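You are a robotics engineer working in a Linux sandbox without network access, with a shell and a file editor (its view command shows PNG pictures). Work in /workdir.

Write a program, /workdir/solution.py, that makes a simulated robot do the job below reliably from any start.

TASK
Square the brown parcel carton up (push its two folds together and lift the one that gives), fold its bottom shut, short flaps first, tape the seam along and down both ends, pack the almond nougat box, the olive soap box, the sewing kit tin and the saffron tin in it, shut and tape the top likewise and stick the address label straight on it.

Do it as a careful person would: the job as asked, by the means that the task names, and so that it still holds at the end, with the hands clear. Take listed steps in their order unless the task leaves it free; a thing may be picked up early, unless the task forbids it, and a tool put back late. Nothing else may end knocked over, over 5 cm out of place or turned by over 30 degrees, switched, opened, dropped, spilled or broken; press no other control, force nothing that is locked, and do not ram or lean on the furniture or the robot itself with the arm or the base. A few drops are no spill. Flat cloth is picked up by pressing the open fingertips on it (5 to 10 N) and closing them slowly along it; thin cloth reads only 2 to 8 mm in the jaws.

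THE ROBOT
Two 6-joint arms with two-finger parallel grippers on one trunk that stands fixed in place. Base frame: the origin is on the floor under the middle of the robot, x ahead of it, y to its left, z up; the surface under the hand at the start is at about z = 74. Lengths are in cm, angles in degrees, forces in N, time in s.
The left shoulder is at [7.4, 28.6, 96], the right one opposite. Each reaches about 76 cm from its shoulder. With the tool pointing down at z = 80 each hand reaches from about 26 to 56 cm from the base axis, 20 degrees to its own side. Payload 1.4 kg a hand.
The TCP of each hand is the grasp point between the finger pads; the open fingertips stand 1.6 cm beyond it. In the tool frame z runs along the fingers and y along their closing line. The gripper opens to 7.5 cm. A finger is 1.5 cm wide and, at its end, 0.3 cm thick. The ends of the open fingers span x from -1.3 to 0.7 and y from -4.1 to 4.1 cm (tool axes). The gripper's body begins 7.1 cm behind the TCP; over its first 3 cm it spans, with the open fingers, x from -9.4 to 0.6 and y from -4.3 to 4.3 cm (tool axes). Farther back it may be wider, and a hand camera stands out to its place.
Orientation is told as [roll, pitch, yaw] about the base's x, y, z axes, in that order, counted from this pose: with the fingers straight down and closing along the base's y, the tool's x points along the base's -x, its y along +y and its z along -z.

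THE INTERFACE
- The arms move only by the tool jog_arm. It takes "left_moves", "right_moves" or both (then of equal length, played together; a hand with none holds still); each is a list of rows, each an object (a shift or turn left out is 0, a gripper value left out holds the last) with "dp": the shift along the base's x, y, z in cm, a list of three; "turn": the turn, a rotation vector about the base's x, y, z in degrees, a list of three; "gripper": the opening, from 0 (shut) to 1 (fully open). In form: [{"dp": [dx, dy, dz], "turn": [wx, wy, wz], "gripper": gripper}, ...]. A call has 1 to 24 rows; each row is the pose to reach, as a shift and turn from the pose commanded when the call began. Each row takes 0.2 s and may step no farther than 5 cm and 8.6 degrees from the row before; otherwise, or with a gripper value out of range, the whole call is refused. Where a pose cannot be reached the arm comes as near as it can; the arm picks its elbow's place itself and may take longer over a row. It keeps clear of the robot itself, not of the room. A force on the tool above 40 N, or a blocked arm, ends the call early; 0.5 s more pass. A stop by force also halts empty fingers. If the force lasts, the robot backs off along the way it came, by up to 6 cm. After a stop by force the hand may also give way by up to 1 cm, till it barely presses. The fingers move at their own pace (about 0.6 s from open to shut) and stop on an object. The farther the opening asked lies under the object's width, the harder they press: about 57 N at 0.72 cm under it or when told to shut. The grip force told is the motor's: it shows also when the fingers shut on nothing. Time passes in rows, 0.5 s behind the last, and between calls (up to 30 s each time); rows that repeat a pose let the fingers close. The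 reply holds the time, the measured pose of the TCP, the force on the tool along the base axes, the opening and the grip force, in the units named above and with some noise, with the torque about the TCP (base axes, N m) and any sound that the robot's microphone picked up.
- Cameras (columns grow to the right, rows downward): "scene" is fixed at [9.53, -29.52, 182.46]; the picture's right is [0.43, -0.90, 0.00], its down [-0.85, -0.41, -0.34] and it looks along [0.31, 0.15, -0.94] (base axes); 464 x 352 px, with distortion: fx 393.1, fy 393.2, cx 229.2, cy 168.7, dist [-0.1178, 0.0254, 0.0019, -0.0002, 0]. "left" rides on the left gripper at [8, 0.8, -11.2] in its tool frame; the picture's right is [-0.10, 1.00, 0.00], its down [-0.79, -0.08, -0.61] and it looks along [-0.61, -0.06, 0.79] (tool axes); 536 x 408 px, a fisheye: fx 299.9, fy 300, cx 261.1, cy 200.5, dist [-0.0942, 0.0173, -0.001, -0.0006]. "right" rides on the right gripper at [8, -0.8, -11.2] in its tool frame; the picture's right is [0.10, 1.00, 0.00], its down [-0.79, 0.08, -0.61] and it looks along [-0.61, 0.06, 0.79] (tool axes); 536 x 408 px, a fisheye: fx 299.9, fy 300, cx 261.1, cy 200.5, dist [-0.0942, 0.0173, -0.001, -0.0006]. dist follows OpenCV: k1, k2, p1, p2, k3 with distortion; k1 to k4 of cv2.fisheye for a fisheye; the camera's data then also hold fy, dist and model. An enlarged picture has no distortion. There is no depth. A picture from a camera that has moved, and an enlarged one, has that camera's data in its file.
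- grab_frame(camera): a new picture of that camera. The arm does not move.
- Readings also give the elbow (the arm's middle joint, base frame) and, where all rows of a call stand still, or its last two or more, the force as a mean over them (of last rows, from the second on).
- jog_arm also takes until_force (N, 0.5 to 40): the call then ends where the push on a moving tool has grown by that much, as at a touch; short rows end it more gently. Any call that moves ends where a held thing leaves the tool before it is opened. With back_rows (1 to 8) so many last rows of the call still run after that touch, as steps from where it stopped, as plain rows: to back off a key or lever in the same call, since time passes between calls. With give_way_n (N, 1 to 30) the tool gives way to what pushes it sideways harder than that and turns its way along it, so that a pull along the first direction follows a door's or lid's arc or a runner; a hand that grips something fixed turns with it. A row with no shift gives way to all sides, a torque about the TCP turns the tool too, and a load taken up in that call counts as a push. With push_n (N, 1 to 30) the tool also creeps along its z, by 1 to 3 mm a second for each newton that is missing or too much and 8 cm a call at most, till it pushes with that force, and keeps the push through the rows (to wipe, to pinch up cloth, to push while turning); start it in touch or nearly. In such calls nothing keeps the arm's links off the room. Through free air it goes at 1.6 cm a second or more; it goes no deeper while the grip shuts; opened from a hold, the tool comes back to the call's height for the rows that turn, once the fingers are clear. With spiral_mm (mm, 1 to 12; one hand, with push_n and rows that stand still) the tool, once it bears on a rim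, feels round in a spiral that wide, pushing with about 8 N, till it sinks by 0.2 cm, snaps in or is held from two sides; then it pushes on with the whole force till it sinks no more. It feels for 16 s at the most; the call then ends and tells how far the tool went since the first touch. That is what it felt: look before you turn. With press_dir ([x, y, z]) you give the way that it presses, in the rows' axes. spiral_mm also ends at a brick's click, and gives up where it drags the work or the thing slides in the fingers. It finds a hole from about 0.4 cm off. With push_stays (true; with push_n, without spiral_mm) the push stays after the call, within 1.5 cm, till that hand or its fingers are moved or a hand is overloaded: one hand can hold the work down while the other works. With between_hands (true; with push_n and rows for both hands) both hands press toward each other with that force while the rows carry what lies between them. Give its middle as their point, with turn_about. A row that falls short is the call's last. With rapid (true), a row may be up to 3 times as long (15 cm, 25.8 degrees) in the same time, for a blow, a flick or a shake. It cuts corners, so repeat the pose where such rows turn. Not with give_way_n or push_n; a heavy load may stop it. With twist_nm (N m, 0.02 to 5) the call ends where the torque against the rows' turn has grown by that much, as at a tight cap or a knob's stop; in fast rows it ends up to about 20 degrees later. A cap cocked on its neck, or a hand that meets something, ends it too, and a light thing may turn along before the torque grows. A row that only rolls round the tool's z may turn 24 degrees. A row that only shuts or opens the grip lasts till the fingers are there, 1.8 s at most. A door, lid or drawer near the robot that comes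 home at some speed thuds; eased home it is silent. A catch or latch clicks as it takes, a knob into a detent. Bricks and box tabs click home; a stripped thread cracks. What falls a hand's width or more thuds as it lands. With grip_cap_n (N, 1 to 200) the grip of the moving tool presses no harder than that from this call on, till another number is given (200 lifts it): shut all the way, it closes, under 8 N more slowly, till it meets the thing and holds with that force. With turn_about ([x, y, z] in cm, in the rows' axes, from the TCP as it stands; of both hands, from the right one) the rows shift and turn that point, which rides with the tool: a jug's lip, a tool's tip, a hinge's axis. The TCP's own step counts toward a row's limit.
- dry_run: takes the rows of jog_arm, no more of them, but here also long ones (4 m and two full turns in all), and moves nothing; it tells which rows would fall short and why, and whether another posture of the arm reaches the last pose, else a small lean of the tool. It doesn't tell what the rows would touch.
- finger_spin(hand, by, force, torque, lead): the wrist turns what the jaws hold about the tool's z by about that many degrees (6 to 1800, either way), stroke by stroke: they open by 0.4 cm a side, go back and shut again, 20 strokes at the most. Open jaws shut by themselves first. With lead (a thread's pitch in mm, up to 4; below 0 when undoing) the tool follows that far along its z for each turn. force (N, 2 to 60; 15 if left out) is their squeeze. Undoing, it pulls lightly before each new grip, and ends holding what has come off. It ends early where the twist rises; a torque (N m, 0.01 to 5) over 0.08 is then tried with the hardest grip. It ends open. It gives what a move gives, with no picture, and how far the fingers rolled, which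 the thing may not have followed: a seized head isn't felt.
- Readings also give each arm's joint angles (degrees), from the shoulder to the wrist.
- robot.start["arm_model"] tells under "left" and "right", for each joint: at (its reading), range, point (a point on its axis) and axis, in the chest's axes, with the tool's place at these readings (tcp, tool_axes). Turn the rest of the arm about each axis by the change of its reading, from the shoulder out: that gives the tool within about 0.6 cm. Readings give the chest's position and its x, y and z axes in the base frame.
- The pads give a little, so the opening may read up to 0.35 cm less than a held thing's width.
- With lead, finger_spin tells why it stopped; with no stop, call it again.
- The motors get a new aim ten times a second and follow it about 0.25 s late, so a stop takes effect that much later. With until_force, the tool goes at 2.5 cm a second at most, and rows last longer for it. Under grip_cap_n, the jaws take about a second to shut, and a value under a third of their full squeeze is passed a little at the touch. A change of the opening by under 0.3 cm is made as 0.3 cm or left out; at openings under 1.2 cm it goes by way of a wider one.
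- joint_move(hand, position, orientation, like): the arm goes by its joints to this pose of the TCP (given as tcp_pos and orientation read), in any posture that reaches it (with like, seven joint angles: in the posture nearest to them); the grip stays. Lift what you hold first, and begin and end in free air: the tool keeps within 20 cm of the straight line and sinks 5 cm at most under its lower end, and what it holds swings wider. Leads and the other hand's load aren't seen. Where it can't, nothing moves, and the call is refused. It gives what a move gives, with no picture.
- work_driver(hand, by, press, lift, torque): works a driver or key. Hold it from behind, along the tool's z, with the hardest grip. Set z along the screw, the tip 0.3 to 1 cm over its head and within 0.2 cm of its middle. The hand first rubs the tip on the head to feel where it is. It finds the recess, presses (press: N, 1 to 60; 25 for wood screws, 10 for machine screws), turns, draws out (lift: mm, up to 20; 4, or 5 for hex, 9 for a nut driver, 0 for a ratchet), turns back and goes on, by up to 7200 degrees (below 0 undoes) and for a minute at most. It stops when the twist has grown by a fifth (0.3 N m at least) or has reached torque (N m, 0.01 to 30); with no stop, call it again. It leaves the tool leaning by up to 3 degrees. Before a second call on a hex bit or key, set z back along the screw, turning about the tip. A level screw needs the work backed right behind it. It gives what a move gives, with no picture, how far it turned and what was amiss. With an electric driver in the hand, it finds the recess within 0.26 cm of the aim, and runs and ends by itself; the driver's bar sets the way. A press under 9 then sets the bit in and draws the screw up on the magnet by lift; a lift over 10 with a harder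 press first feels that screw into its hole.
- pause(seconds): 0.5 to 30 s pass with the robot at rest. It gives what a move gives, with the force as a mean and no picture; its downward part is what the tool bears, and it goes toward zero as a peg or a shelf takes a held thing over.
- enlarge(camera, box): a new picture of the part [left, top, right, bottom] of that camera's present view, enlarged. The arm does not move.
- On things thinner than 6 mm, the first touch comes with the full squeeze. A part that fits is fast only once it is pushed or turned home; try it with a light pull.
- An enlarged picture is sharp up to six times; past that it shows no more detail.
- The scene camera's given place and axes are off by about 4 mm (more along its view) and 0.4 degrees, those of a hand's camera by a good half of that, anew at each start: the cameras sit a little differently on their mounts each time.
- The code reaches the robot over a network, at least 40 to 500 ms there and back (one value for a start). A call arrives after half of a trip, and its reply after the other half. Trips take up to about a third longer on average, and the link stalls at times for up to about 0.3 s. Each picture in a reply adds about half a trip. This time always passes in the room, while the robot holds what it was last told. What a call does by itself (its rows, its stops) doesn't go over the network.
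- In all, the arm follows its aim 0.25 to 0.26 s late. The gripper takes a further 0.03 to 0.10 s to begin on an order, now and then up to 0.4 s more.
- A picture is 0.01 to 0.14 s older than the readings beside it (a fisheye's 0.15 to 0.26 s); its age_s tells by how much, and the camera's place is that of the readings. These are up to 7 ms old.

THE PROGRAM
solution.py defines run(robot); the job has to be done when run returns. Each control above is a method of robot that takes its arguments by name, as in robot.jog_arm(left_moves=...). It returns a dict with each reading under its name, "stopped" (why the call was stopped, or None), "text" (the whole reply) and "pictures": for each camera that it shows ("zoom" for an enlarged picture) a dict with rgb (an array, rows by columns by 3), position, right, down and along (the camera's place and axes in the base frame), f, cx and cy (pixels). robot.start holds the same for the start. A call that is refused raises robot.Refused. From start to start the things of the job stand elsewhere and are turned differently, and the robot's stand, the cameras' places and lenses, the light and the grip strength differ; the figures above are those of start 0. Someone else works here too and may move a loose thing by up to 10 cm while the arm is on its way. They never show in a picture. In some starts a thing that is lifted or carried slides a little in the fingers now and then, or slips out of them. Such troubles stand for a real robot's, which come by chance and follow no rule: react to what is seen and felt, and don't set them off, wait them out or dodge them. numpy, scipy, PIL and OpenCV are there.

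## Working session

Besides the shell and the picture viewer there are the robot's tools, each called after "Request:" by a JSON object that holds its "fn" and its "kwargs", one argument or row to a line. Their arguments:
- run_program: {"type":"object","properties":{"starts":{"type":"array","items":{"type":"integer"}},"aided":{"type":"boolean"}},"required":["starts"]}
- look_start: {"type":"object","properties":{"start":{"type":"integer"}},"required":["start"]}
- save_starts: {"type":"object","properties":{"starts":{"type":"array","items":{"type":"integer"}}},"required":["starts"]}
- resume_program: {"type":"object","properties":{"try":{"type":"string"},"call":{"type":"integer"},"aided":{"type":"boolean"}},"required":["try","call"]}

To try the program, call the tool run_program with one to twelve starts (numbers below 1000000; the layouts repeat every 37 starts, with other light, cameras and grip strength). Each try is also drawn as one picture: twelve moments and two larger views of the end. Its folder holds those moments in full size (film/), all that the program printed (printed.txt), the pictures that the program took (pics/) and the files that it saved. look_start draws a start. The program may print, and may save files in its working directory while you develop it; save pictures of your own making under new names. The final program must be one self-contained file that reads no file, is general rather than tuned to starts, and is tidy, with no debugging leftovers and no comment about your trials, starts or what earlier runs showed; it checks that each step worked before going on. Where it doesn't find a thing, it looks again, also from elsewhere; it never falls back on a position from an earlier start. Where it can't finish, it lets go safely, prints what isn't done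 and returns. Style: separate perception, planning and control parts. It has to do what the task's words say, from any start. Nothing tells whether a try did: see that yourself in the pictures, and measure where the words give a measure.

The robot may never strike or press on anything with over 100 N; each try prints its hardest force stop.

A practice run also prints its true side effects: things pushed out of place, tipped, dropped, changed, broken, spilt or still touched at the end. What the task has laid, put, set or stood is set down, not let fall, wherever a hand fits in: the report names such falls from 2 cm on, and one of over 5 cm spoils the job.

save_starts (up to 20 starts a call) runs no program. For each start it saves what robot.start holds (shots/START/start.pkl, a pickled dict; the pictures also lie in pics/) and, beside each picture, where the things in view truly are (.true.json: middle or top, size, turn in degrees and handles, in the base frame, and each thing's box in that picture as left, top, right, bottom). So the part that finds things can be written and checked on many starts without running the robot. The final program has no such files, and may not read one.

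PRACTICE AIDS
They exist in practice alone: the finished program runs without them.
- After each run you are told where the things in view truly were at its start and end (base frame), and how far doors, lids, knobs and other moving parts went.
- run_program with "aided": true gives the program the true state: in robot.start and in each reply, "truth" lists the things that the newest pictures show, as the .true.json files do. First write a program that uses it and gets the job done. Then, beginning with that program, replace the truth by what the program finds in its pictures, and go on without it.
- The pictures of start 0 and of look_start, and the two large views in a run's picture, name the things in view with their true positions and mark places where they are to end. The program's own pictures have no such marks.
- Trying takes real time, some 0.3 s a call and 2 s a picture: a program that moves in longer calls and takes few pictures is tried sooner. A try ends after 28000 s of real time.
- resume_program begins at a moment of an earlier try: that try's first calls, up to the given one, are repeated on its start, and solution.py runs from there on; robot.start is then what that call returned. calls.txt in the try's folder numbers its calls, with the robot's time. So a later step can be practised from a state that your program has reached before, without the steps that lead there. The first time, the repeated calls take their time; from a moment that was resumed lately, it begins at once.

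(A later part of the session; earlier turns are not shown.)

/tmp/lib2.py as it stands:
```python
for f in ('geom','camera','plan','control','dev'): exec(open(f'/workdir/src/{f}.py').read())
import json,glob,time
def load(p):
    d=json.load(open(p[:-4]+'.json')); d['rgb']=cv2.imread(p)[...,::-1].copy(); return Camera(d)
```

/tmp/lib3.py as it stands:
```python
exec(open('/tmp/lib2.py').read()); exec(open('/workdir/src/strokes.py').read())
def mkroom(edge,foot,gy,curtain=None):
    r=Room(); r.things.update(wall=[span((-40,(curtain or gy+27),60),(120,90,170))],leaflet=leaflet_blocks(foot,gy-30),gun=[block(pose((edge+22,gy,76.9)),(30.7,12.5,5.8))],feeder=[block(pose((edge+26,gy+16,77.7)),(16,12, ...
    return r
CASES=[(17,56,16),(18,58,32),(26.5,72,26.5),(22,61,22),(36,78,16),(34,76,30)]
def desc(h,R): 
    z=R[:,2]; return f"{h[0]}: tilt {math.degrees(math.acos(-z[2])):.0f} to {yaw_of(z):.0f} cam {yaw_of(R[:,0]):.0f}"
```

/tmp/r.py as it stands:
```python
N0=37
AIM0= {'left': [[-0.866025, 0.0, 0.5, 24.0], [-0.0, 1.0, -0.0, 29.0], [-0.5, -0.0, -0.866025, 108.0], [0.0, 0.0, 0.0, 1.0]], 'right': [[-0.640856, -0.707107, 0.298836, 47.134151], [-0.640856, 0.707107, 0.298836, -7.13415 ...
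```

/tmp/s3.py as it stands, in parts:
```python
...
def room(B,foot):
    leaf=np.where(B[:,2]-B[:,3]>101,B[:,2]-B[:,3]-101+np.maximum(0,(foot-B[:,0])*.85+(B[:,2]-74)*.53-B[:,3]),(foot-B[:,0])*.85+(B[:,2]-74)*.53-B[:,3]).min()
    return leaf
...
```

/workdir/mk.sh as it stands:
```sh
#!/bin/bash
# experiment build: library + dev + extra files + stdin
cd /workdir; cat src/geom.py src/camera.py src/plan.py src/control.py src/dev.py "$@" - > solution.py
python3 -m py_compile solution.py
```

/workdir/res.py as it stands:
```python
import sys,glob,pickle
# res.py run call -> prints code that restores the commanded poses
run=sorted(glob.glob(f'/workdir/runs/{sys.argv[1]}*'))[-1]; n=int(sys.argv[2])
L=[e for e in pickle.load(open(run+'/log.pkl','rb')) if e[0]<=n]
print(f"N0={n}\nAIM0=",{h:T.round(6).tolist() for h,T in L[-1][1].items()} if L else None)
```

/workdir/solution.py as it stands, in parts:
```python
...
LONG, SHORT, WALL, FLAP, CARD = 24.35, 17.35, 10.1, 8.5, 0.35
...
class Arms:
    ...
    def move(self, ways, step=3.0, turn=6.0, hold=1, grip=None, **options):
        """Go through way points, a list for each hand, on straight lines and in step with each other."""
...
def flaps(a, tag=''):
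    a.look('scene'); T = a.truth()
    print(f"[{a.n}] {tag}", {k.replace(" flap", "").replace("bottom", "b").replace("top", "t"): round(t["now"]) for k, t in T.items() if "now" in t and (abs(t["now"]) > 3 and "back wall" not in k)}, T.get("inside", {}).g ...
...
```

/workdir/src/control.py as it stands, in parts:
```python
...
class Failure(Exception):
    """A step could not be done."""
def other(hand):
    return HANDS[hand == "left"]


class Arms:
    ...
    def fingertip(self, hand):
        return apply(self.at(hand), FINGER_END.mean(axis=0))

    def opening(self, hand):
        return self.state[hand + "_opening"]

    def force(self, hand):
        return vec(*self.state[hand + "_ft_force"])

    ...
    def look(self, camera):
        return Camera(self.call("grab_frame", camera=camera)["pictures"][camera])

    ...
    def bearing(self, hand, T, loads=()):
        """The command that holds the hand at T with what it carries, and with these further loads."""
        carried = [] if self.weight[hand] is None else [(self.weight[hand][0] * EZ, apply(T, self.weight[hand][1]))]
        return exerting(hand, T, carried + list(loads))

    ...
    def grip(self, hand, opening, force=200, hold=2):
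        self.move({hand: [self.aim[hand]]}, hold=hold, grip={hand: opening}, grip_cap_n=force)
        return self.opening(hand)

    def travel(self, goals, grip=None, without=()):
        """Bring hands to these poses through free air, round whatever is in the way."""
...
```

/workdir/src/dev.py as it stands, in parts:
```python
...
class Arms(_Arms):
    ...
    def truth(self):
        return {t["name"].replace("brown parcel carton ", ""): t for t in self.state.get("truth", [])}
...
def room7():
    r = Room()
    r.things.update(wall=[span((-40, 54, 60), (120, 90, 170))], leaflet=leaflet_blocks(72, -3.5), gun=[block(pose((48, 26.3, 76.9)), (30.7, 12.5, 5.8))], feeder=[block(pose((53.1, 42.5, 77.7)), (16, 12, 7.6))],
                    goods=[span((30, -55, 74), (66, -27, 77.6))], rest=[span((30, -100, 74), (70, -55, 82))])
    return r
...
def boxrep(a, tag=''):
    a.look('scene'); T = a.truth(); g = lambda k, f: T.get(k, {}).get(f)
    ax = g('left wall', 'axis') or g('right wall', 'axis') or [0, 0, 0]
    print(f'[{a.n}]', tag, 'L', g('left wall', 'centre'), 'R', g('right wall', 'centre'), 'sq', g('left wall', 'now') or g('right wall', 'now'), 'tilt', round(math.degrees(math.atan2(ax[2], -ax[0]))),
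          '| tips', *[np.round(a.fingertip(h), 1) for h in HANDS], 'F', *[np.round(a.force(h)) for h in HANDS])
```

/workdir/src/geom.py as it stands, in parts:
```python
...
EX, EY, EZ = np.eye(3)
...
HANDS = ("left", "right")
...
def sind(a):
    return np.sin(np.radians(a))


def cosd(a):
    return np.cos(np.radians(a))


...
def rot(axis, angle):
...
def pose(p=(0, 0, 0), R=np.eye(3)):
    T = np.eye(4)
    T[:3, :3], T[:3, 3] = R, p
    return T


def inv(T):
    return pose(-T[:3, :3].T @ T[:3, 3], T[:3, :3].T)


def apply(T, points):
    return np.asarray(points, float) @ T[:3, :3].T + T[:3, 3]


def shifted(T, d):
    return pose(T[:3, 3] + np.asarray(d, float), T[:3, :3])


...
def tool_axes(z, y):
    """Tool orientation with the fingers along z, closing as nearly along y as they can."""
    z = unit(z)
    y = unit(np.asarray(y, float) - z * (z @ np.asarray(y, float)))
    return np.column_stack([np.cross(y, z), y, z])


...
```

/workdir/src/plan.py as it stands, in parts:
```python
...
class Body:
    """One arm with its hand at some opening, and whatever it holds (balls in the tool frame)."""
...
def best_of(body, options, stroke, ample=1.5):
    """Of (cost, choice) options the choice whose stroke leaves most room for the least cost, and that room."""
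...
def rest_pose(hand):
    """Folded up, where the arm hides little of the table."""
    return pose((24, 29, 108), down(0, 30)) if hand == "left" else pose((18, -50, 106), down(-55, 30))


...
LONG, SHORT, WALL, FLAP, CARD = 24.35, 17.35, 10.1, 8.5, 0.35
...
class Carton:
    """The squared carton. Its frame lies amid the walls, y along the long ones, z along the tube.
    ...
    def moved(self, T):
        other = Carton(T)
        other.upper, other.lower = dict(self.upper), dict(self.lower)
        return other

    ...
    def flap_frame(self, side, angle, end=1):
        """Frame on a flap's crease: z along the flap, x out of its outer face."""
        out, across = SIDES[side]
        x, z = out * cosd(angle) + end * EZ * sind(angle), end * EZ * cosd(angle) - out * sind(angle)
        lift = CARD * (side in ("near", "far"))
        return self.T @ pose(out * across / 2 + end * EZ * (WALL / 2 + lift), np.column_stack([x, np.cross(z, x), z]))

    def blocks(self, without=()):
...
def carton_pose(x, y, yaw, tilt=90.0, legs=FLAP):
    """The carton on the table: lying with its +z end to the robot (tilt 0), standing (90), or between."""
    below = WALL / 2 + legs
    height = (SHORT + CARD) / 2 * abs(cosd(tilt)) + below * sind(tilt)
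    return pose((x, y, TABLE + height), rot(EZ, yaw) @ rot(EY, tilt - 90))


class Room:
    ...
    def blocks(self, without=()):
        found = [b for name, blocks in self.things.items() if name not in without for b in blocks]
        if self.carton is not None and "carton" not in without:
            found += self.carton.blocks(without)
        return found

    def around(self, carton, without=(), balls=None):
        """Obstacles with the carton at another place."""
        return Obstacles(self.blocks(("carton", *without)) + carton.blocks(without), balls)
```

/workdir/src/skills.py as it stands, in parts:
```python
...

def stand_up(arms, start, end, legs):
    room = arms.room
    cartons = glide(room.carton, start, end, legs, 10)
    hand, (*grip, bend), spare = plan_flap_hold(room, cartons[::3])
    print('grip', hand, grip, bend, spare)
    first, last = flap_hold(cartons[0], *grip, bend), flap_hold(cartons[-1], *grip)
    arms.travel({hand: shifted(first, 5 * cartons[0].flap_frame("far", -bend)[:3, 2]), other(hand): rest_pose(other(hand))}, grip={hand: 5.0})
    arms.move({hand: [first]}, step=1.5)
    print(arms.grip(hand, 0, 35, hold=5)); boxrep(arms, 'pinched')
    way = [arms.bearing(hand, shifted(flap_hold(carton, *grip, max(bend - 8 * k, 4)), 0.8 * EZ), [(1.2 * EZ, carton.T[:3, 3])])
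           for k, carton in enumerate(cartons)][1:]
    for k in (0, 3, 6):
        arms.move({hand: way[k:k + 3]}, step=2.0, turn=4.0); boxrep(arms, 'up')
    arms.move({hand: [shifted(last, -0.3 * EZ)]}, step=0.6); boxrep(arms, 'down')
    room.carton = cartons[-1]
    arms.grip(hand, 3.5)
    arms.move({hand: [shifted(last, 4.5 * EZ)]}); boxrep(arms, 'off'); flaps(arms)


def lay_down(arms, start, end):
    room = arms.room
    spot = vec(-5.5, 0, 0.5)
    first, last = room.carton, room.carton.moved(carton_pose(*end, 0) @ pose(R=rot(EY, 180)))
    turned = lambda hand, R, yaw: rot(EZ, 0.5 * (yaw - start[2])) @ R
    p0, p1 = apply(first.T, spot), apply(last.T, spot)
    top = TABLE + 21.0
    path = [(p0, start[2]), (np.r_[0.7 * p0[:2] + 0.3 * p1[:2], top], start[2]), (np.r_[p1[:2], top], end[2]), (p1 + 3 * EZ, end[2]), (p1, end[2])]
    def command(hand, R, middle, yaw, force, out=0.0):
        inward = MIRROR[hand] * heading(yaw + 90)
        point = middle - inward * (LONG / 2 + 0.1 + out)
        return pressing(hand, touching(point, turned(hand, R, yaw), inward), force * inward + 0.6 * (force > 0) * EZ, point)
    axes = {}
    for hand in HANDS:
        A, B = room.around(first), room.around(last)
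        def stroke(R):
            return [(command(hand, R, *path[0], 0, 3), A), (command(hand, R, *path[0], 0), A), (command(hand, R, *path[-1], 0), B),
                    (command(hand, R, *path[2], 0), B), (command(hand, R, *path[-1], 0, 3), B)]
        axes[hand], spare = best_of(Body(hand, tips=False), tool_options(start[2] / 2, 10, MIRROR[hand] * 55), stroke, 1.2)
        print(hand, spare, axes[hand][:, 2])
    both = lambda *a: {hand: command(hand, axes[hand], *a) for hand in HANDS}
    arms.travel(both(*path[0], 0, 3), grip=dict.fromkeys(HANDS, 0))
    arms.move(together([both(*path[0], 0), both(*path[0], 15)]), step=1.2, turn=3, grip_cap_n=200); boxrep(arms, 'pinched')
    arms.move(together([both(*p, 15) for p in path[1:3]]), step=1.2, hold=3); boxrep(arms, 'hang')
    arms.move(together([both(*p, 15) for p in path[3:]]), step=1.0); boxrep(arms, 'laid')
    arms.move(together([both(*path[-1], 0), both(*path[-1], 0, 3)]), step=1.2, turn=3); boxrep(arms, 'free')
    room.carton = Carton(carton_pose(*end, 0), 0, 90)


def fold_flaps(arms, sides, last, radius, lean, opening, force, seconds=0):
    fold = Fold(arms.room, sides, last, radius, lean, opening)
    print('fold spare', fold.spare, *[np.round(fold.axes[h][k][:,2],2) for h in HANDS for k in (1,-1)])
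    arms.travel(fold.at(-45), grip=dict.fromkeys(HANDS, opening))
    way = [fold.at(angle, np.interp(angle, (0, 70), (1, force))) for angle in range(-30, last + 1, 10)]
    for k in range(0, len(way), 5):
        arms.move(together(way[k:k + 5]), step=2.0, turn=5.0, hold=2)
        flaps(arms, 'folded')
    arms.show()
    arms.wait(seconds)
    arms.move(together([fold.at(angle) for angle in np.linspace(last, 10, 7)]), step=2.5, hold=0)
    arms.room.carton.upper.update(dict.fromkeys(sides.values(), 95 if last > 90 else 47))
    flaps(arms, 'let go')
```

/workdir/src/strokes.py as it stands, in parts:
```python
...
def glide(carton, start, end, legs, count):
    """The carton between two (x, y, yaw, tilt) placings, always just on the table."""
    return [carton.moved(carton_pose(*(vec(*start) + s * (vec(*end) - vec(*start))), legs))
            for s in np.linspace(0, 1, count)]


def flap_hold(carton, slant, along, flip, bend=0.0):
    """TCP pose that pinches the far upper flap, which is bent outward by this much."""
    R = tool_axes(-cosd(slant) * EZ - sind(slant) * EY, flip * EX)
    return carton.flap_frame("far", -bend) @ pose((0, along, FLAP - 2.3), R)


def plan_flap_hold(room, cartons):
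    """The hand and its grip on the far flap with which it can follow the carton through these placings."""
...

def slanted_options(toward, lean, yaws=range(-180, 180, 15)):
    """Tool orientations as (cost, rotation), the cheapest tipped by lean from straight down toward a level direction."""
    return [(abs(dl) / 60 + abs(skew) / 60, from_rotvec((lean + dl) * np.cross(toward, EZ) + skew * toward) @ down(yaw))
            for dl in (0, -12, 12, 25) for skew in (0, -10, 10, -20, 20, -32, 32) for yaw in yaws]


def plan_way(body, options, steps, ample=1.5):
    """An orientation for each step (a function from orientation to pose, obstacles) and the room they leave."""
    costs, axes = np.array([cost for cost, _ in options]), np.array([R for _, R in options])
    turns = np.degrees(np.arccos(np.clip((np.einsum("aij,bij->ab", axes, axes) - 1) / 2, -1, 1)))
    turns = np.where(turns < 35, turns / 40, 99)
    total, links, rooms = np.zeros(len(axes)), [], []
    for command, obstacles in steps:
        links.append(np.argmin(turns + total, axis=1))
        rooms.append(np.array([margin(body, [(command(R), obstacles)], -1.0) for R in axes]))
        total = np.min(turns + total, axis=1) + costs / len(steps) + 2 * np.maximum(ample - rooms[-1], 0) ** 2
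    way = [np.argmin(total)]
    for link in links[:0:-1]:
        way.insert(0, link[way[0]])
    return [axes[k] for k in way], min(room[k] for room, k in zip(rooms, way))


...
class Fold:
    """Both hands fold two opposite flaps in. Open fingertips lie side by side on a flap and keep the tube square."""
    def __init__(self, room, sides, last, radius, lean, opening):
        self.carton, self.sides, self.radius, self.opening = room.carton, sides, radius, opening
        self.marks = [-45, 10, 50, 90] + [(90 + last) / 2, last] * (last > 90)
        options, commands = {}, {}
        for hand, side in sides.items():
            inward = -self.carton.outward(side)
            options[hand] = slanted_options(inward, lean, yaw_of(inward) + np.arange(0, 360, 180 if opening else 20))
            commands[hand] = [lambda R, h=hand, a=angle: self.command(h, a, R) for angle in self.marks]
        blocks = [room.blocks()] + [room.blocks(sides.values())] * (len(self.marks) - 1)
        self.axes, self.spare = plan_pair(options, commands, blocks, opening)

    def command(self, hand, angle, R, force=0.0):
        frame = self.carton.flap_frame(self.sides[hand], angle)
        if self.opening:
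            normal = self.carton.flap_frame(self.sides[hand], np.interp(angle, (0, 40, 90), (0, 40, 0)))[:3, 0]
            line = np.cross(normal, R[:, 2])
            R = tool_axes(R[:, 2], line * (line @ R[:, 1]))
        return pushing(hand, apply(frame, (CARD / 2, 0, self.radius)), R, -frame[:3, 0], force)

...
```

View /workdir/v/m.png

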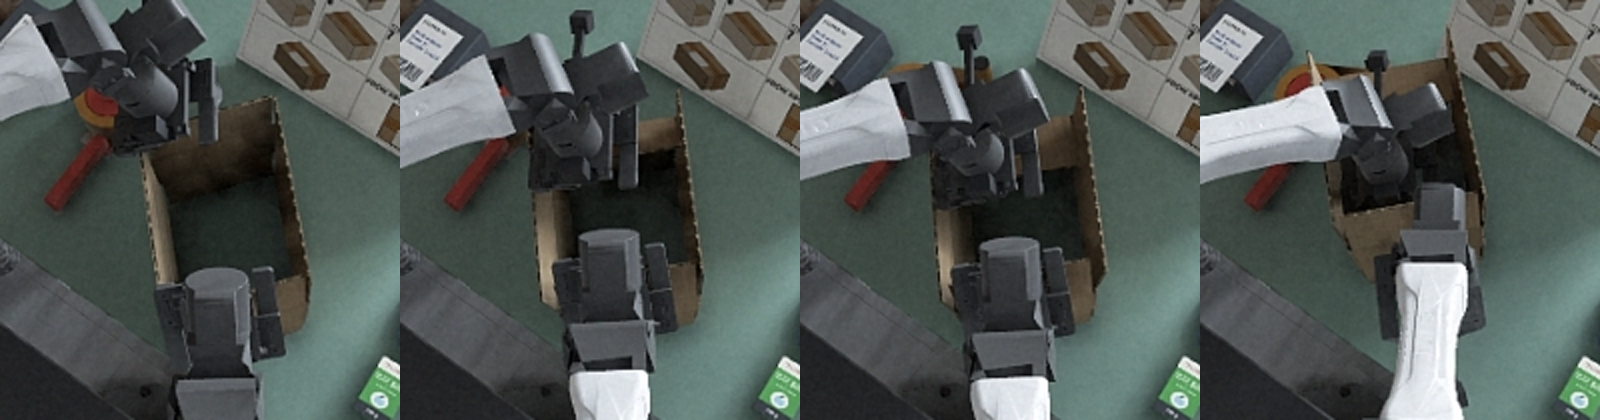

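```bash
cd /workdir; python3 - <<'EOF'
import json,glob
for f in sorted(glob.glob('runs/086_start7/pics/*scene*json'))[-2:]: print(f)
import pickle
EOF
cat >> src/dev.py <<'EOF'
def crep(a, tag=''):
    a.look('scene'); T = a.truth(); C = inv(a.room.carton.T); s = ''
    for k, t in T.items():
        if 'now' in t and ('wall' in k and 'back' not in k or 'flap' in k and t['pivot'][2] > a.room.carton.T[2, 3]):
            s += f" {k.split()[0][0]}{k.split()[1][0]} {t['now']:.0f}" + (f"@{np.round(apply(C, t['pivot'])[:2], 1)}" if 'flap' in k else '')
    print(f'[{a.n}]', tag, s, '| tips', *[np.round(apply(C, a.fingertip(h)) - 5.05 * EZ, 1) for h in HANDS], 'F', *[np.round(C[:3, :3] @ a.force(h)) for h in HANDS])
EOF
sed -i "s/for k in range(0, len(way), 5):/for k in range(0, len(way), 2):/; s/way\[k:k + 5\]/way[k:k + 2]/; s/flaps(arms, 'folded')/crep(arms, k * 10 - 20)/" src/skills.py
./mk.sh src/strokes.py src/skills.py /tmp/r.py <<'EOF'
def run(robot):
    a=Arms(robot,room7()); a.room.carton=Carton(carton_pose(41.8,-.7,-45.7))
    fold_flaps(a,dict(left='left',right='right'),150,5.5,15,7.5,6); boxrep(a)
EOF
```

```text
runs/086_start7/pics/066_scene.json
runs/086_start7/pics/067_scene.json
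```

Request:
{"fn": "resume_program", "kwargs": {
  "try": "084_start7",
  "call": 37,
  "aided": true
}}

```text
start 7: the program ran to its end; ended at 97 s after 26 calls; force stops 0; side effects: parcel left bottom is still touched; picture: runs/087_start7/film.png
truly, at the start (base frame, cm): brown parcel carton middle [46.0, 4.5, 74.2], turned -90.0 degrees; almond nougat box middle [60.4, -43.7, 75.3], turned -1.0 degrees; brown parcel carton inside top [41.5, 4.5, 82.8], turned -90.0 degrees; olive soap box middle [39.0, -31.2, 75.7], turned -88.0 degrees; sewing kit tin middle [51.2, -30.5, 75.2], turned -71.0 degrees; saffron tin middle [36.4, -46.7, 75.2], turned -98.0 degrees; address label middle [50.5, 42.5, 81.5], turned -90.0 degrees; drawer front panel middle [38.3, -70.0, 77.6], turned -90.0 degrees; softener insert middle [42.5, -53.6, 75.9], turned -87.0 degrees; label feeder middle [53.1, 42.5, 77.7], turned -90.0 degrees; liquid detergent gate middle [55.0, -54.0, 76.8], turned -85.0 degrees; red tape gun middle [49.4, 26.5, 76.9], turned 0.0 degrees; soap drawer body middle [54.6, -70.0, 76.4], turned -90.0 degrees; bleach insert middle [41.5, -85.9, 75.9], turned -94.0 degrees; brown parcel carton left bottom flap middle [37.0, 8.0, 74.9], turned to 0.0 degrees (shut 90.0, open 0.0); brown parcel carton left wall middle [46.0, 8.0, 74.9], turned to 2.0 degrees (shut 90.0, open 0.0)
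truly, at the end (base frame, cm): brown parcel carton middle [42.6, 12.9, 87.6], turned -139.0 degrees; almond nougat box middle [60.4, -43.7, 75.3], turned -1.0 degrees; olive soap box middle [39.0, -31.2, 75.7], turned -88.0 degrees; sewing kit tin middle [51.2, -30.5, 75.2], turned -71.0 degrees; saffron tin middle [36.4, -46.7, 75.2], turned -98.0 degrees; address label middle [50.5, 42.5, 81.5], turned -90.0 degrees; brown parcel carton left bottom flap middle [54.0, 11.6, 93.5], turned to 73.7 degrees (shut 90.0, open 0.0); brown parcel carton back bottom flap middle [53.6, -0.7, 97.0], turned to -1.4 degrees (shut 90.0, open 0.0); brown parcel carton front bottom flap middle [42.6, 13.0, 97.0], turned to -1.5 degrees (shut 90.0, open 0.0); brown parcel carton right bottom flap middle [39.7, -1.2, 96.5], turned to 13.3 degrees (shut 90.0, open 0.0); brown parcel carton back wall middle [53.5, -0.6, 87.6], turned to 92.7 degrees (shut 90.0, open 0.0); brown parcel carton right wall middle [38.9, -1.9, 87.6], turned to 87.3 degrees (shut 90.0, open 0.0); brown parcel carton left top flap middle [57.2, 14.2, 78.7], turned to -0.0 degrees (shut 90.0, open 0.0); brown parcel carton back top flap middle [53.5, -0.6, 78.3], turned to 0.7 degrees (shut 90.0, open 0.0); brown parcel carton front top flap middle [42.7, 12.9, 78.3], turned to 1.3 degrees (shut 90.0, open 0.0); brown parcel carton right top flap middle [38.9, -1.9, 78.7], turned to -0.1 degrees (shut 90.0, open 0.0)
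truly, parts that move: brown parcel carton left bottom flap turns from 90 (shut) to 0 (open) degrees: 0 at the start, -0.1 to 138.9 on the way, 73.7 at the end; brown parcel carton left wall turns from 90 (shut) to 0 (open) degrees: 2 at the start, 2 to 99.2 on the way, 87.3 at the end; brown parcel carton back bottom flap turns from 90 (shut) to 0 (open) degrees: 1 at the start, -6.4 to 1 on the way, -1.4 at the end; brown parcel carton right bottom flap turns from 90 (shut) to 0 (open) degrees: -0 at the start, -0 to 31.3 on the way, 13.3 at the end; brown parcel carton back wall turns from 90 (shut) to 0 (open) degrees: 101.5 at the start, 80.8 to 101.5 on the way, 92.7 at the end; brown parcel carton front bottom flap turns from 90 (shut) to 0 (open) degrees: 0 at the start, -5.3 to 1.8 on the way, -1.5 at the end; brown parcel carton right wall turns from 90 (shut) to 0 (open) degrees: 78.5 at the start, 78.5 to 99.2 on the way, 87.3 at the end; brown parcel carton back top flap turns from 90 (shut) to 0 (open) degrees: 0.1 at the start, 0.1 to 0.7 on the way, 0.7 at the end
fold spare 0.3663158242595955 [ 0.2  -0.28 -0.94] [ 0.08 -0.16 -0.98] [ 0.46  0.45 -0.77] [ 0.06  0.3  -0.95]
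[42] -20  rb 2@[  1.4 -14.2] lb 1@[ 2.1 10.1] rw 85 lw 85 bb 1@[10.4 -3. ] fb 2@[-6.9 -1.1] | tips [ 0.5 15.2  5.1] [ -0.  -14.6   4.6] F [1. 3. 5.] [ 1. -2. -2.]
[44] 0  rb 8@[  1.7 -14.1] lb 1@[ 2.1 10.3] rw 90 lw 90 fb 1@[-6.8 -1.8] bb 1@[10.6 -2. ] | tips [ 0.5 14.5  5.2] [ -0.2 -13.7   4.3] F [1. 5. 5.] [ 1. -4. -1.]
[46] 20  rb 12@[  1.5 -12.8] lb 4@[ 1.9 11.6] rw 99 lw 99 fb 0@[-6.8 -1.9] bb 1@[10.3  0.6] | tips [ 0.6 13.7  5.5] [ -0.  -13.1   3.3] F [-1.  8.  3.] [ 1. -7.  0.]
[48] 40  rb 14@[  1.4 -12.7] lb 9@[ 2.  11.6] rw 99 lw 99 fb -0@[-6.8 -1.7] bb 1@[10.3  0.6] | tips [ 0.7 13.1  5.6] [ -0.  -13.1   1.7] F [-6.  8.  6.] [  2. -10.   4.]
[50] 60  lb 52@[ 2.3 13.4] rb 14@[  0.7 -10.9] rw 94 lw 94 fb -5@[-7.2  1.3] bb -2@[10.2  1.3] | tips [0.9 9.6 3.1] [ -0.4 -10.8   0.8] F [ 1.  5. 10.] [-0. -9.  2.]
[52] 80  lb 66@[ 2.  13.5] rb 19@[  0.5 -10.8] rw 94 lw 94 fb -4@[-7.4  1.3] bb -5@[10.   1.5] | tips [0.7 9.4 2.2] [ -0.7 -10.9  -0.3] F [ 3.  4. 14.] [ -0. -10.  12.]
[54] 100  lb 70@[ 2.  13.5] rb 18@[  0.4 -10.7] rw 94 lw 94 fb -2@[-7.5  1.3] bb -6@[9.9 1.4] | tips [0.8 9.4 2. ] [ -0.8 -10.9  -0.5] F [ 0.  5. 17.] [  1. -12.  21.]
[56] 120  lb 102@[ 1.9 14.7] rb 12@[ 0.6 -9.5] rw 92 lw 92 fb -3@[-7.4  2.7] bb -1@[9.9 2.5] | tips [ 0.5 10.5  0. ] [-0.6 -9.8 -0.9] F [-1.  2. 14.] [ -0. -14.  25.]
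[58] 140  lb 136@[ 2.  16.2] rb 24@[ 1.2 -8.2] rw 91 lw 91 fb -2@[-7.1  4.1] bb -1@[10.3  4. ] | tips [ 0.8  9.4 -4.9] [ 0.2 -8.6 -0.7] F [ 2. -1.  4.] [-4. -6. 20.]
[60] 160  lb 139@[ 2.1 16.4] rb 31@[ 1.3 -8. ] lw 90 rw 90 fb -2@[-7.   4.4] bb -1@[10.3  4. ] | tips [ 0.8  9.9 -5.4] [ 0.2 -8.6 -0.3] F [ 1. -4.  2.] [-4. -3. 20.]
[60]  | l [49.4  6.  88.8] e[ 0.2 -2.  -0.1] r[-3. -0. -0.] F[-2. -4.  2.] o7.47 | r [35.4 -7.5 93.7] e[3.2 2.4 5.3] r[  6. -12.   1.] F[-5.  1. 20.] o7.45
[62] let go {'left b': 74, 'right b': 13, 'left wall': 87, 'right wall': 87} [48.4, 6.4, 92.1] -139.0
[63]  L [57.2, 14.2, 87.6] R [38.9, -1.9, 87.6] sq 87.3 tilt 90 | tips [50.4  7.4 96. ] [33.2 -9.1 97.4] F [-1. -1. -1.] [3. 2. 1.]
```

```bash
cd /workdir; tail -3 runs/052_start7/printed.txt | cut -c1-250; sed -n '/^def run/,$p' runs/053_start7/solution.py; cat runs/053_start7/printed.txt | cut -c1-200;  sed -n '/^def run/,$p' runs/054_start7/solution.py; cat runs/054_start7/printed.txt | cut -c1-200 | head
```

```text
[39] open | l [36.4  8.9 98.7] e[ 0.1 -0.3  0.4] r[-1. -1.  0.] F[0. 0. 0.] o2.94 | r [ 36.6 -15.1  98.8] e[0.2 0.1 0.5] r[ 1. -2. -0.] F[-1. -2.  0.] o3.0
[40]  {'left wall': 87.1, 'right wall': 87.1} [40.5, -2.6, 92.1] -90.0
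{'right bottom flap': [40.4, -15.1, 96.6], 'left bottom flap': [40.6, 9.2, 96.6], 'left wall': [40.6, 9.1, 87.6], 'right wall': [40.4, -15.2, 87.6], 'front bottom flap': [31.8, -2.6, 97.0], 'back bottom flap': [49.1, -3.5, 97.0], 'left top flap': [40
def run(robot):
    a=begin(robot)
    C=vec(40.5,-3,92.4)
    def f(h,t,r=6,x=-2.5,side=25):
        s=-MIRROR[h]
        p=C+vec(x,s*(12.2-r*sind(t)+.5*cosd(t)),r*cosd(t)+.4*sind(t))
        return tip(p,down(0,12,-s*side))
    a.move(**{h:pose(a.aim[h][:3,3]+vec(0,0,5),down(0,20)) for h in HANDS},grip={'left':3,'right':3})
    a.move(**{h:shifted(f(h,-25),(0,0,5)) for h in HANDS},grip={'left':0,'right':0})
    play(a,[[f(h,-25) for h in HANDS]]); rep(a,'ready')
    t0=0
    for t1 in (45,90,125):
        play(a,[[f(h,t,6 if t<=90 else 6-(t-90)/20) for h in HANDS] for t in range(t0,t1+1,5)],step=2,hold=3); rep(a,f'to {t1}')
        play(a,[[f(h,t) for h in HANDS] for t in range(min(t1,100),-11,-10)],step=2,hold=1); rep(a,f'back')
    a.call('pause',seconds=20); rep(a,'20 s')
[43] ready | l [37.5 12.7 98.9] e[ 0.1 -0.1 -0.2] r[ 0. -0.  0.] F[ 2. -0.  1.] o0.0 | r [ 37.4 -18.7  99.1] e[0.1 0.1 0.1] r[-0.  0.  0.] F[1. 0. 1.] o0.0
[44]  {'left wall': 87.1, 'right wall': 87.1} [40.5, -2.6, 92.1] -90.0
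[45] to 45 | l [37.4  8.  98.8] e[0.  2.  0.5] r[ 3. -1.  2.] F[0. 6. 4.] o0.0 | r [ 37.3 -13.5  99. ] e[-0.1 -1.5  0.7] r[-3. -0. -1.] F[-1. -5.  5.] o0.0
[46]  {'left b': 17.4, 'right b': 23.7, 'left wall': 87.1, 'right wall': 87.1} [40.5, -2.7, 92.1] -90.0
[47] back | l [37.5 10.6 99.6] e[ 0.2 -0.2 -0.1] r[ 0. -0.  0.] F[ 1. -2.  0.] o0.0 | r [ 37.4 -16.6  99.7] e[ 0.   0.2 -0. ] r[-0. -0. -0.] F[2. 1. 0.] o0.0
[48]  {'left b': 5.0, 'right b': 9.0, 'left wall': 87.0, 'right wall': 87.0} [40.5, -2.7, 92.1] -90.0
[49] to 90 | l [37.5  4.8 95.5] e[0.1 0.9 1.4] r[ 1. -1.  1.] F[1. 4. 5.] o0.0 | r [ 37.7 -10.4  95.4] e[ 0.3 -0.6  1.3] r[-0. -1. -0.] F[-0. -3.  6.] o0.0
[50]  {'left b': 76.5, 'right b': 77.8, 'left wall': 87.5, 'right wall': 87.4} [40.8, -2.8, 92.1] -90.0
[51] back | l [37.5 11.3 99.5] e[ 0.1 -0.1 -0.1] r[ 0. -0.  0.] F[ 0. -0.  0.] o0.0 | r [ 37.6 -17.2  99.5] e[ 0.2  0.1 -0.1] r[-0. -0. -0.] F[-1.  0.  0.] o0.0
[52]  {'right b': 39.8, 'left b': 39.1, 'right wall': 87.2, 'left wall': 87.2} [40.5, -2.8, 92.1] -90.0
[54] to 125 | l [37.6  4.6 93.2] e[ 0.2 -1.4  1.6] r[-4. -1. -1.] F[ 1. -2.  4.] o0.0 | r [ 37.7 -10.5  93.3] e[0.3 1.6 1.6] r[ 4. -1.  1.] F[1. 4. 4.] o0.0
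[55]  {'left b': 105.7, 'right b': 100.5, 'left wall': 87.7, 'right wall': 87.7} [40.7, -2.9, 92.1] -90.0
[56] back | l [37.4 11.3 99.4] e[ 0.1 -0.  -0.2] r[ 0. -0.  0.] F[ 1. -1.  0.] o0.0 | r [ 37.5 -17.2  99.6] e[ 0.1  0.2 -0. ] r[-0. -0. -0.] F[5. 2. 2.] o0.0
[57]  {'right b': 54.2, 'left b': 56.5, 'left wall': 87.7, 'right wall': 87.7} [40.5, -2.9, 92.1] -90.0
[58] 20 s | l [37.4 11.4 99.4] e[ 0.   0.  -0.2] r[ 0. -0.  0.] F[ 2. -1.  0.] o0.0 | r [ 37.5 -17.2  99.5] e[ 0.1  0.1 -0.1] r[-0. -0. -0.] F[ 2.  1. -1.] o0.0
[59]  {'right b': 54.2, 'left b': 56.5, 'left wall': 87.7, 'right wall': 87.7} [40.5, -2.9, 92.1] -90.0
def run(robot):
    a=begin(robot)
    def fold(t1,n=0):
        play(a,[[sf(h,t,6,F=5*(t>55)) for h in HANDS] for t in range(20,t1+1,10)],step=3,hold=2); rep(a,f'to {t1}')
        if n: a.call('pause',seconds=n)
        play(a,[[sf(h,t) for h in HANDS] for t in range(100,19,-20)],step=3,hold=1); a.look('scene'); angles(a,'back')
    fold(100); fold(100); fold(100,30)
    up=lambda T,z=6: shifted(T,(0,0,z))
    a.move(left=[up(a.aim['left']),up(lf('left',-20),5)],right=[up(a.aim['right']),up(lf('right',-20),4)])
    play(a,[[lf(h,-20) for h in HANDS]]); rep(a,'at long')
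    for t,F in ((10,4),(15,8),(25,10)):
        play(a,[[lf(h,t,F=F) for h in HANDS]],step=1,hold=3); rep(a,f'long {t} {F}')
[60] to 100 | l [37.1  4.5 93. ] e[ 0.7 -0.9  1.9] r[-3. -2. -0.] F[ 0. -0.  5.] o0.0 | r [ 37.1 -10.5  92.9] e[0.7 0.7 1.5] r[ 3. -2.  0.] F[1. 0. 5.] o0.0
[61]  {'left b': 108.5, 'right b': 106.1, 'left wall': 87.8, 'right wall': 87.8} [40.4, -2.9, 92.1] -90.0
[63] back {'right b': 57.8, 'left b': 59.6, 'left wall': 87.7, 'right wall': 87.7} [40.4, -2.9, 92.1] -90.0
[64] to 100 | l [37.1  4.6 92.8] e[ 0.7 -0.8  1.7] r[-3. -2. -0.] F[ 1. -1.  7.] o0.0 | r [ 37.1 -10.5  92.7] e[0.7 0.6 1.3] r[ 2. -2.  0.] F[1. 0. 4.] o0.0
[65]  {'left b': 111.2, 'right b': 108.1, 'left wall': 87.8, 'right wall': 87.8} [40.4, -2.9, 92.1] -90.0
[67] back {'right b': 60.2, 'left b': 62.0, 'left wall': 87.8, 'right wall': 87.8} [40.4, -2.9, 92.1] -90.0
[68] to 100 | l [36.9  4.6 92.8] e[ 0.5 -0.8  1.7] r[-3. -2. -0.] F[-0. -0.  4.] o0.0 | r [ 37.1 -10.5  92.6] e[0.6 0.6 1.2] r[ 2. -2.  0.] F[-1. -2.  4.] o0.0
[69]  {'right b': 108.9, 'left b': 111.4, 'left wall': 87.7, 'right wall': 87.7} [40.4, -2.9, 92.1] -90.0
[72] back {'right b': 65.6, 'left b': 67.6, 'right wall': 87.7, 'left wall': 87.7} [40.4, -2.9, 92.1] -90.0
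[74] at long | l [ 28.4  -1.2 100.8] e[ 0.2 -0.1  0.8] r[-1. -1. -0.] F[ 2. -0.  2.] o0.0 | r [ 51.5  -5.  100.1] e[ 0.2 -0.2  0.3] r[-0. -1.  0.] F[4. 0. 2.] o0.0
```

```bash
cd /workdir; python3 - <<'EOF'
s=open('src/strokes.py').read()
s=s.replace("""        blocks = [room.blocks()] + [room.blocks(sides.values())] * (len(self.marks) - 1)
""","""        blocks = []
        for angle in self.marks:
            ahead = self.carton.moved(self.carton.T)
            ahead.upper.update(dict.fromkeys(sides.values(), max(angle + 25, 0)))
            blocks.append(room.blocks(["carton"]) + ahead.blocks(sides.values() if angle > 45 else ()))
""")
s=s.replace("""    def command(self, hand, angle, R, force=0.0):
        frame = self.carton.flap_frame(self.sides[hand], angle)
""","""    def command(self, hand, angle, R, force=0.0):
        frame = self.carton.flap_frame(self.sides[hand], angle)
        radius = np.interp(angle, (30, 70), (6.6, self.radius))
""").replace("(CARD / 2, 0, self.radius)","(CARD / 2, 0, radius)")
open('src/strokes.py','w').write(s)
s=open('src/skills.py').read()
s=s.replace("np.interp(angle, (0, 70), (1, force))","np.interp(angle, (-10, 15, 80), (0, 4.3, force))")
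open('src/skills.py','w').write(s)
EOF
cat > /tmp/t.py <<'EOF'
exec(open('/tmp/lib3.py').read())
for edge,foot,gy in CASES:
 r=mkroom(edge,foot,gy)
 for yaw in (0,-15,-30):
  s=f'{edge} {foot} {gy} yaw {yaw}'
  for legs in (8.5,.7):
    X=max(edge+11,35); Y=gy-24
    r.carton=Carton(carton_pose(X,Y,yaw,90,legs),0,0 if legs>1 else 90); t=time.time()
    f=Fold(r,dict(left='left',right='right'),150 if legs>1 else 135,5.5,25,7.5)
    cs=glide(r.carton,(max(edge+16,38),Y-3,0,0),(X,Y,yaw,90),legs,10)
    h,ch,sp=plan_flap_hold(r,cs[::3])
    s+=f" | up {h[0]} {sp:.1f} short {f.spare:.1f} {desc('l',f.axes['left'][1])[3:]}"
  print(s)
EOF
python3 /tmp/t.py
```

```text
17 56 16 yaw 0 | up l 2.4 short 1.5 tilt 13 to -90 cam 90 | up l 2.4 short 1.5 tilt 25 to -90 cam 90
17 56 16 yaw -15 | up r 2.2 short 1.5 tilt 25 to -105 cam 75 | up l 2.4 short 1.5 tilt 25 to -105 cam 75
17 56 16 yaw -30 | up r 2.2 short 1.5 tilt 16 to -82 cam 59 | up r 2.0 short 1.5 tilt 25 to -120 cam 60
18 58 32 yaw 0 | up r 2.1 short 1.5 tilt 13 to -90 cam 90 | up r 2.1 short 1.5 tilt 25 to -90 cam 90
18 58 32 yaw -15 | up r 2.1 short 1.5 tilt 16 to -67 cam 74 | up l 2.6 short 1.5 tilt 25 to -105 cam 75
18 58 32 yaw -30 | up r 2.1 short 1.3 tilt 16 to -82 cam 59 | up r 2.1 short 1.5 tilt 13 to -120 cam 60
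26.5 72 26.5 yaw 0 | up l 2.3 short 1.5 tilt 13 to -90 cam 90 | up l 2.9 short 1.5 tilt 25 to -90 cam 90
26.5 72 26.5 yaw -15 | up r 2.5 short 1.5 tilt 16 to -67 cam 74 | up r 2.9 short 1.5 tilt 25 to -105 cam 75
26.5 72 26.5 yaw -30 | up r 3.2 short 1.5 tilt 16 to -82 cam 59 | up r 2.9 short 1.5 tilt 25 to -120 cam 60
22 61 22 yaw 0 | up l 2.1 short 1.5 tilt 13 to -90 cam 90 | up l 2.1 short 1.5 tilt 25 to -90 cam 90
22 61 22 yaw -15 | up r 2.4 short 1.5 tilt 25 to -105 cam 75 | up l 2.1 short 1.5 tilt 25 to -105 cam 75
22 61 22 yaw -30 | up r 3.5 short 1.5 tilt 16 to -82 cam 59 | up l 2.3 short 1.5 tilt 25 to -120 cam 60
36 78 16 yaw 0 | up r 0.7 short 1.3 tilt 16 to -52 cam 89 | up r 1.9 short 1.5 tilt 25 to -90 cam 90
36 78 16 yaw -15 | up r 2.5 short 1.5 tilt 32 to -66 cam 70 | up r 2.6 short 1.5 tilt 27 to -83 cam 73
36 78 16 yaw -30 | up r 2.0 short 0.4 tilt 35 to -52 cam 56 | up r 3.7 short 1.5 tilt 32 to -81 cam 55
34 76 30 yaw 0 | up l 1.2 short 1.4 tilt 25 to -90 cam 90 | up l 1.9 short 1.5 tilt 25 to -90 cam 90
34 76 30 yaw -15 | up r 2.5 short 1.5 tilt 16 to -67 cam 74 | up r 2.3 short 1.5 tilt 25 to -105 cam 75
34 76 30 yaw -30 | up r 2.3 short 1.3 tilt 24 to -63 cam 58 | up r 2.6 short 1.5 tilt 16 to -82 cam 59
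```

```bash
cd /workdir; sed -i 's|+ costs / len(steps) + 2|+ costs + 2|' src/strokes.py; sed -i 's/max(angle + 25, 0)/max(angle + 20, 0)/' src/strokes.py
python3 - <<'EOF'
s=open('/workdir/src/skills.py').read()
s=s.replace("; boxrep(arms, 'up')","").replace("; boxrep(arms, 'down')","").replace("; boxrep(arms, 'pinched')\n    way","\n    way").replace("; boxrep(arms, 'off'); flaps(arms)","; crep(arms, 'stands')")
s=s.replace("""    for k in (0, 3, 6):
        arms.move({hand: way[k:k + 3]}, step=2.0, turn=4.0)""","""    arms.move({hand: way}, step=2.0, turn=4.0)""")
s=s.replace("range(0, len(way), 2)","range(0, len(way), 3)").replace("way[k:k + 2]","way[k:k + 3]").replace("k * 10 - 20","k * 10 - 10")
open('/workdir/src/skills.py','w').write(s)
EOF
python3 res.py 084 21 > /tmp/r.py; grep -A2 '^N0' runs/084_start7/solution.py | head -2 > /tmp/r.py
./mk.sh src/strokes.py src/skills.py /tmp/r.py <<'EOF'
def run(robot):
    a=Arms(robot,room7()); st=(42.35,-4.8,1,0); a.room.carton=Carton(carton_pose(*st))
    stand_up(a,st,(40,1,-12,90),FLAP)
    fold_flaps(a,dict(left='left',right='right'),150,5.5,28,7.5,6)
    if a.truth()['left bottom flap']['now']<80: return
    stand_up(a,(40,1,-12,90),(39,1,-45,90),FLAP)
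    fold_flaps(a,dict(left='near',right='far'),90,5.8,35,0,7); boxrep(a)
EOF
```

```text
(no output)
```

Request:
{"fn": "resume_program", "kwargs": {
  "try": "042_start7",
  "call": 21,
  "aided": true
}}

```text
start 7: the program ran to its end; ended at 87 s after 28 calls; force stops 0; side effects: none; picture: runs/088_start7/film.png
truly, at the start (base frame, cm): brown parcel carton middle [46.0, 4.5, 74.2], turned -90.0 degrees; almond nougat box middle [60.4, -43.7, 75.3], turned -1.0 degrees; brown parcel carton inside top [41.5, 4.5, 82.8], turned -90.0 degrees; olive soap box middle [39.0, -31.2, 75.7], turned -88.0 degrees; sewing kit tin middle [51.2, -30.5, 75.2], turned -71.0 degrees; saffron tin middle [36.4, -46.7, 75.2], turned -98.0 degrees; address label middle [50.5, 42.5, 81.5], turned -90.0 degrees; drawer front panel middle [38.3, -70.0, 77.6], turned -90.0 degrees; softener insert middle [42.5, -53.6, 75.9], turned -87.0 degrees; label feeder middle [53.1, 42.5, 77.7], turned -90.0 degrees; liquid detergent gate middle [55.0, -54.0, 76.8], turned -85.0 degrees; red tape gun middle [49.4, 26.5, 76.9], turned 0.0 degrees; soap drawer body middle [54.6, -70.0, 76.4], turned -90.0 degrees; bleach insert middle [41.5, -85.9, 75.9], turned -94.0 degrees; brown parcel carton left bottom flap middle [37.0, 8.0, 74.9], turned to 0.0 degrees (shut 90.0, open 0.0); brown parcel carton left wall middle [46.0, 8.0, 74.9], turned to 2.0 degrees (shut 90.0, open 0.0)
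truly, at the end (base frame, cm): almond nougat box middle [60.4, -43.7, 75.3], turned -1.0 degrees; olive soap box middle [39.0, -31.2, 75.7], turned -88.0 degrees; sewing kit tin middle [51.2, -30.5, 75.2], turned -71.0 degrees; saffron tin middle [36.4, -46.7, 75.2], turned -98.0 degrees; address label middle [50.5, 42.5, 81.5], turned -90.0 degrees; brown parcel carton back bottom flap middle [33.5, -10.5, 86.6], turned to 1.6 degrees (shut 90.0, open 0.0); brown parcel carton back wall middle [42.9, -11.0, 86.7], turned to 134.3 degrees (shut 90.0, open 0.0); brown parcel carton back top flap middle [52.2, -11.4, 86.7], turned to 0.0 degrees (shut 90.0, open 0.0); brown parcel carton left wall middle [43.7, 7.1, 80.6], turned to 45.7 degrees (shut 90.0, open 0.0); brown parcel carton right bottom flap middle [33.6, -16.7, 80.3], turned to -0.0 degrees (shut 90.0, open 0.0); brown parcel carton right wall middle [42.6, -17.2, 80.3], turned to 45.7 degrees (shut 90.0, open 0.0); brown parcel carton left bottom flap middle [34.7, 7.5, 80.6], turned to -0.1 degrees (shut 90.0, open 0.0); brown parcel carton left top flap middle [52.7, 6.6, 80.6], turned to -0.0 degrees (shut 90.0, open 0.0); brown parcel carton right top flap middle [51.5, -17.6, 80.3], turned to -0.1 degrees (shut 90.0, open 0.0); red tape gun middle [49.4, 26.5, 76.9], turned 0.0 degrees; brown parcel carton front bottom flap middle [34.1, 1.3, 74.2], turned to 0.1 degrees (shut 90.0, open 0.0)
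truly, parts that move: brown parcel carton left bottom flap turns from 90 (shut) to 0 (open) degrees: 0 at the start, -0.1 to 0 on the way, -0.1 at the end; brown parcel carton left wall turns from 90 (shut) to 0 (open) degrees: 2 at the start, 2 to 79.4 on the way, 45.7 at the end; brown parcel carton right wall turns from 90 (shut) to 0 (open) degrees: 79.4 at the start, 45.7 to 79.4 on the way, 45.7 at the end; brown parcel carton right bottom flap turns from 90 (shut) to 0 (open) degrees: -0 at the start, -0 to -0 on the way, -0 at the end; brown parcel carton right top flap turns from 90 (shut) to 0 (open) degrees: -0.1 at the start, -0.1 to -0.1 on the way, -0.1 at the end; brown parcel carton left top flap turns from 90 (shut) to 0 (open) degrees: -0 at the start, -0 to -0 on the way, -0 at the end; brown parcel carton back wall turns from 90 (shut) to 0 (open) degrees: 100.6 at the start, 100.6 to 134.3 on the way, 134.3 at the end; brown parcel carton back bottom flap turns from 90 (shut) to 0 (open) degrees: -0 at the start, -0 to 2.4 on the way, 1.6 at the end
grip right [-35, -3, -1] 25 1.2965602458285836
0.0
[31] stands  bt 0@[10.1 -5.3] bb 2@[ 0.2 -7.2] lw 77 rw 77 | tips [-20.2  24.2  14.1] [ 8.7 -2.  10. ] F [1. 0. 1.] [-3. -3. -3.]
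fold spare 1.4037389967479286 [ 0.07 -0.49 -0.87] [-0.06 -0.27 -0.96] [ 0.1   0.46 -0.88] [ 0.06  0.27 -0.96]
[35] -10  bb 2@[ 0.2 -7.2] rw 77 lw 77 bt 0@[10.1 -5.3] | tips [ 0.  14.4  5.9] [ -0.1 -14.3   6. ] F [-1.  1. -1.] [-1. -1. -1.]
[37] 20  bb 2@[ 0.2 -7.2] lw 77 bt 0@[10.1 -5.3] rw 77 | tips [-0.2  9.1  5.9] [ 0.  -9.3  6.2] F [-1.  1. -0.] [ 0. -2.  0.]
[39] 50  bb 2@[ 0.2 -7.2] lw 77 bt 0@[10.1 -5.3] rw 77 | tips [-0.5  7.2  3. ] [-0.3 -7.5  3.2] F [-2.  0. -1.] [0. 0. 0.]
[41] 80  bb 2@[ 0.2 -7.2] lw 77 bt 0@[10.1 -5.3] rw 77 | tips [-0.8  6.1  0.3] [-0.8 -6.8 -0.2] F [ 1. -0.  1.] [-3. -3. -2.]
[43] 110  bb 2@[  0.8 -10.1] lw 67 rw 67 bt 0@[10.7 -8.1] | tips [-1.   7.7 -2.8] [-0.3 -9.5 -2. ] F [ 5. -2.  1.] [ 1. -2.  8.]
[45] 140  lw 47 rw 47 | tips [-0.8 10.5 -4.9] [ -1.1 -11.3  -5.2] F [1. 0. 0.] [-1. -3.  1.]
[47] 170  lw 46 rw 46 | tips [-0.8 11.5 -5.2] [ -1.2 -12.1  -5.5] F [-1.  1. -0.] [-1. -1. -0.]
[47]  | l [41.7 13.  88.9] e[0.  0.1 0.2] r[-1. -0. -0.] F[-1.  2. -0.] o7.5 | r [ 36.2 -11.1  88.6] e[-0.   0.1  0.2] r[ 0. -0. -0.] F[-1. -1. -0.] o7.5
[49] let go {'left wall': 46, 'right wall': 46} None None
```

```bash
cd /workdir; python3 - <<'EOF'
s=open('/workdir/src/strokes.py').read()
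a=s.index('def flap_hold'); b=s.index('def slanted_options')
s=s[:a]+'''def flap_hold(carton, slant, along, flip, bend=0.0, tip=0.0, off=0.0):
    """TCP pose at the far upper flap, which is bent outward by bend; the fingers tip outward by a further angle."""
    R = rot(EY, tip) @ tool_axes(-cosd(slant) * EZ - sind(slant) * EY, flip * EX)
    return carton.flap_frame("far", -bend) @ pose((0, along, FLAP - 2.3 + off), R)


def plan_flap_hold(room, cartons):
    """The hand and its grip on the far flap with which it can follow the carton through these placings."""
    obstacles = [room.around(carton, ["far"]) for carton in cartons]

    def stroke(choice):
        *grip, tip = choice
        return ([(flap_hold(cartons[0], *grip, tip=tip, off=off), obstacles[0]) for off in (0, 5)]
                + [(flap_hold(cartons[-1], *grip, off=5), obstacles[-1])]
                + [(flap_hold(carton, *grip), around) for carton, around in zip(cartons[1:], obstacles[1:])])

    options = [(abs(slant) / 200 + abs(along) / 12 + tip / 40, (slant, along, flip, tip))
               for slant in range(-65, 70, 10) for along in (0, 3, -3, 6, -6) for flip in (1, -1) for tip in (0, 12, 24)]
    plans = [(best_of(Body(hand, 5.0), options, stroke, 2.0), hand) for hand in HANDS]
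    (choice, spare), hand = max(plans, key=lambda plan: min(plan[0][1], 2.0))
    return hand, choice, spare


'''+s[b:]
open('/workdir/src/strokes.py','w').write(s)
s=open('/workdir/src/skills.py').read()
a=s.index('def stand_up'); b=s.index('def lay_down')
s=s[:a]+'''def carry(arms, start, end, legs):
    room = arms.room
    cartons = glide(room.carton, start, end, legs, 10)
    hand, (*grip, tip), spare = plan_flap_hold(room, cartons[::3])
    print('grip', hand, grip, tip, spare)
    arms.travel({hand: flap_hold(cartons[0], *grip, tip=tip, off=5), other(hand): rest_pose(other(hand))}, grip={hand: 6.0})
    arms.move({hand: [flap_hold(cartons[0], *grip, tip=tip)]}, step=1.5)
    arms.grip(hand, 1.5, 35, hold=1)
    arms.move({hand: [flap_hold(cartons[0], *grip, tip)]}, step=0.8, hold=4, grip={hand: 0})
    print(arms.opening(hand))
    if arms.opening(hand) < .15: raise Failure('missed')
    way = [arms.bearing(hand, shifted(flap_hold(carton, *grip, max(tip - 8 * k, 0)), 0.8 * EZ), [(1.2 * EZ, carton.T[:3, 3])])
           for k, carton in enumerate(cartons)][1:]
    arms.move({hand: way}, step=2.0, turn=4.0)
    arms.move({hand: [flap_hold(cartons[-1], *grip, off=-0.3)]}, step=0.6)
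    room.carton = cartons[-1]
    arms.grip(hand, 3.5)
    arms.move({hand: [flap_hold(cartons[-1], *grip, off=5)]}); crep(arms, 'stands')


'''+s[b:]
open('/workdir/src/skills.py','w').write(s)
EOF
./mk.sh src/strokes.py src/skills.py /tmp/r.py <<'EOF'
def run(robot):
    a=Arms(robot,room7()); st=(42.35,-4.8,1,0); a.room.carton=Carton(carton_pose(*st))
    carry(a,st,(40,1,-15,90),FLAP)
    fold_flaps(a,dict(left='left',right='right'),150,5.5,28,7.5,6)
    if a.truth()['left bottom flap']['now']<80: return
    carry(a,(40,1,-15,90),(39,1,-45,90),FLAP)
    fold_flaps(a,dict(left='near',right='far'),90,5.8,35,0,7); boxrep(a)
EOF
```

```text
(no output)
```

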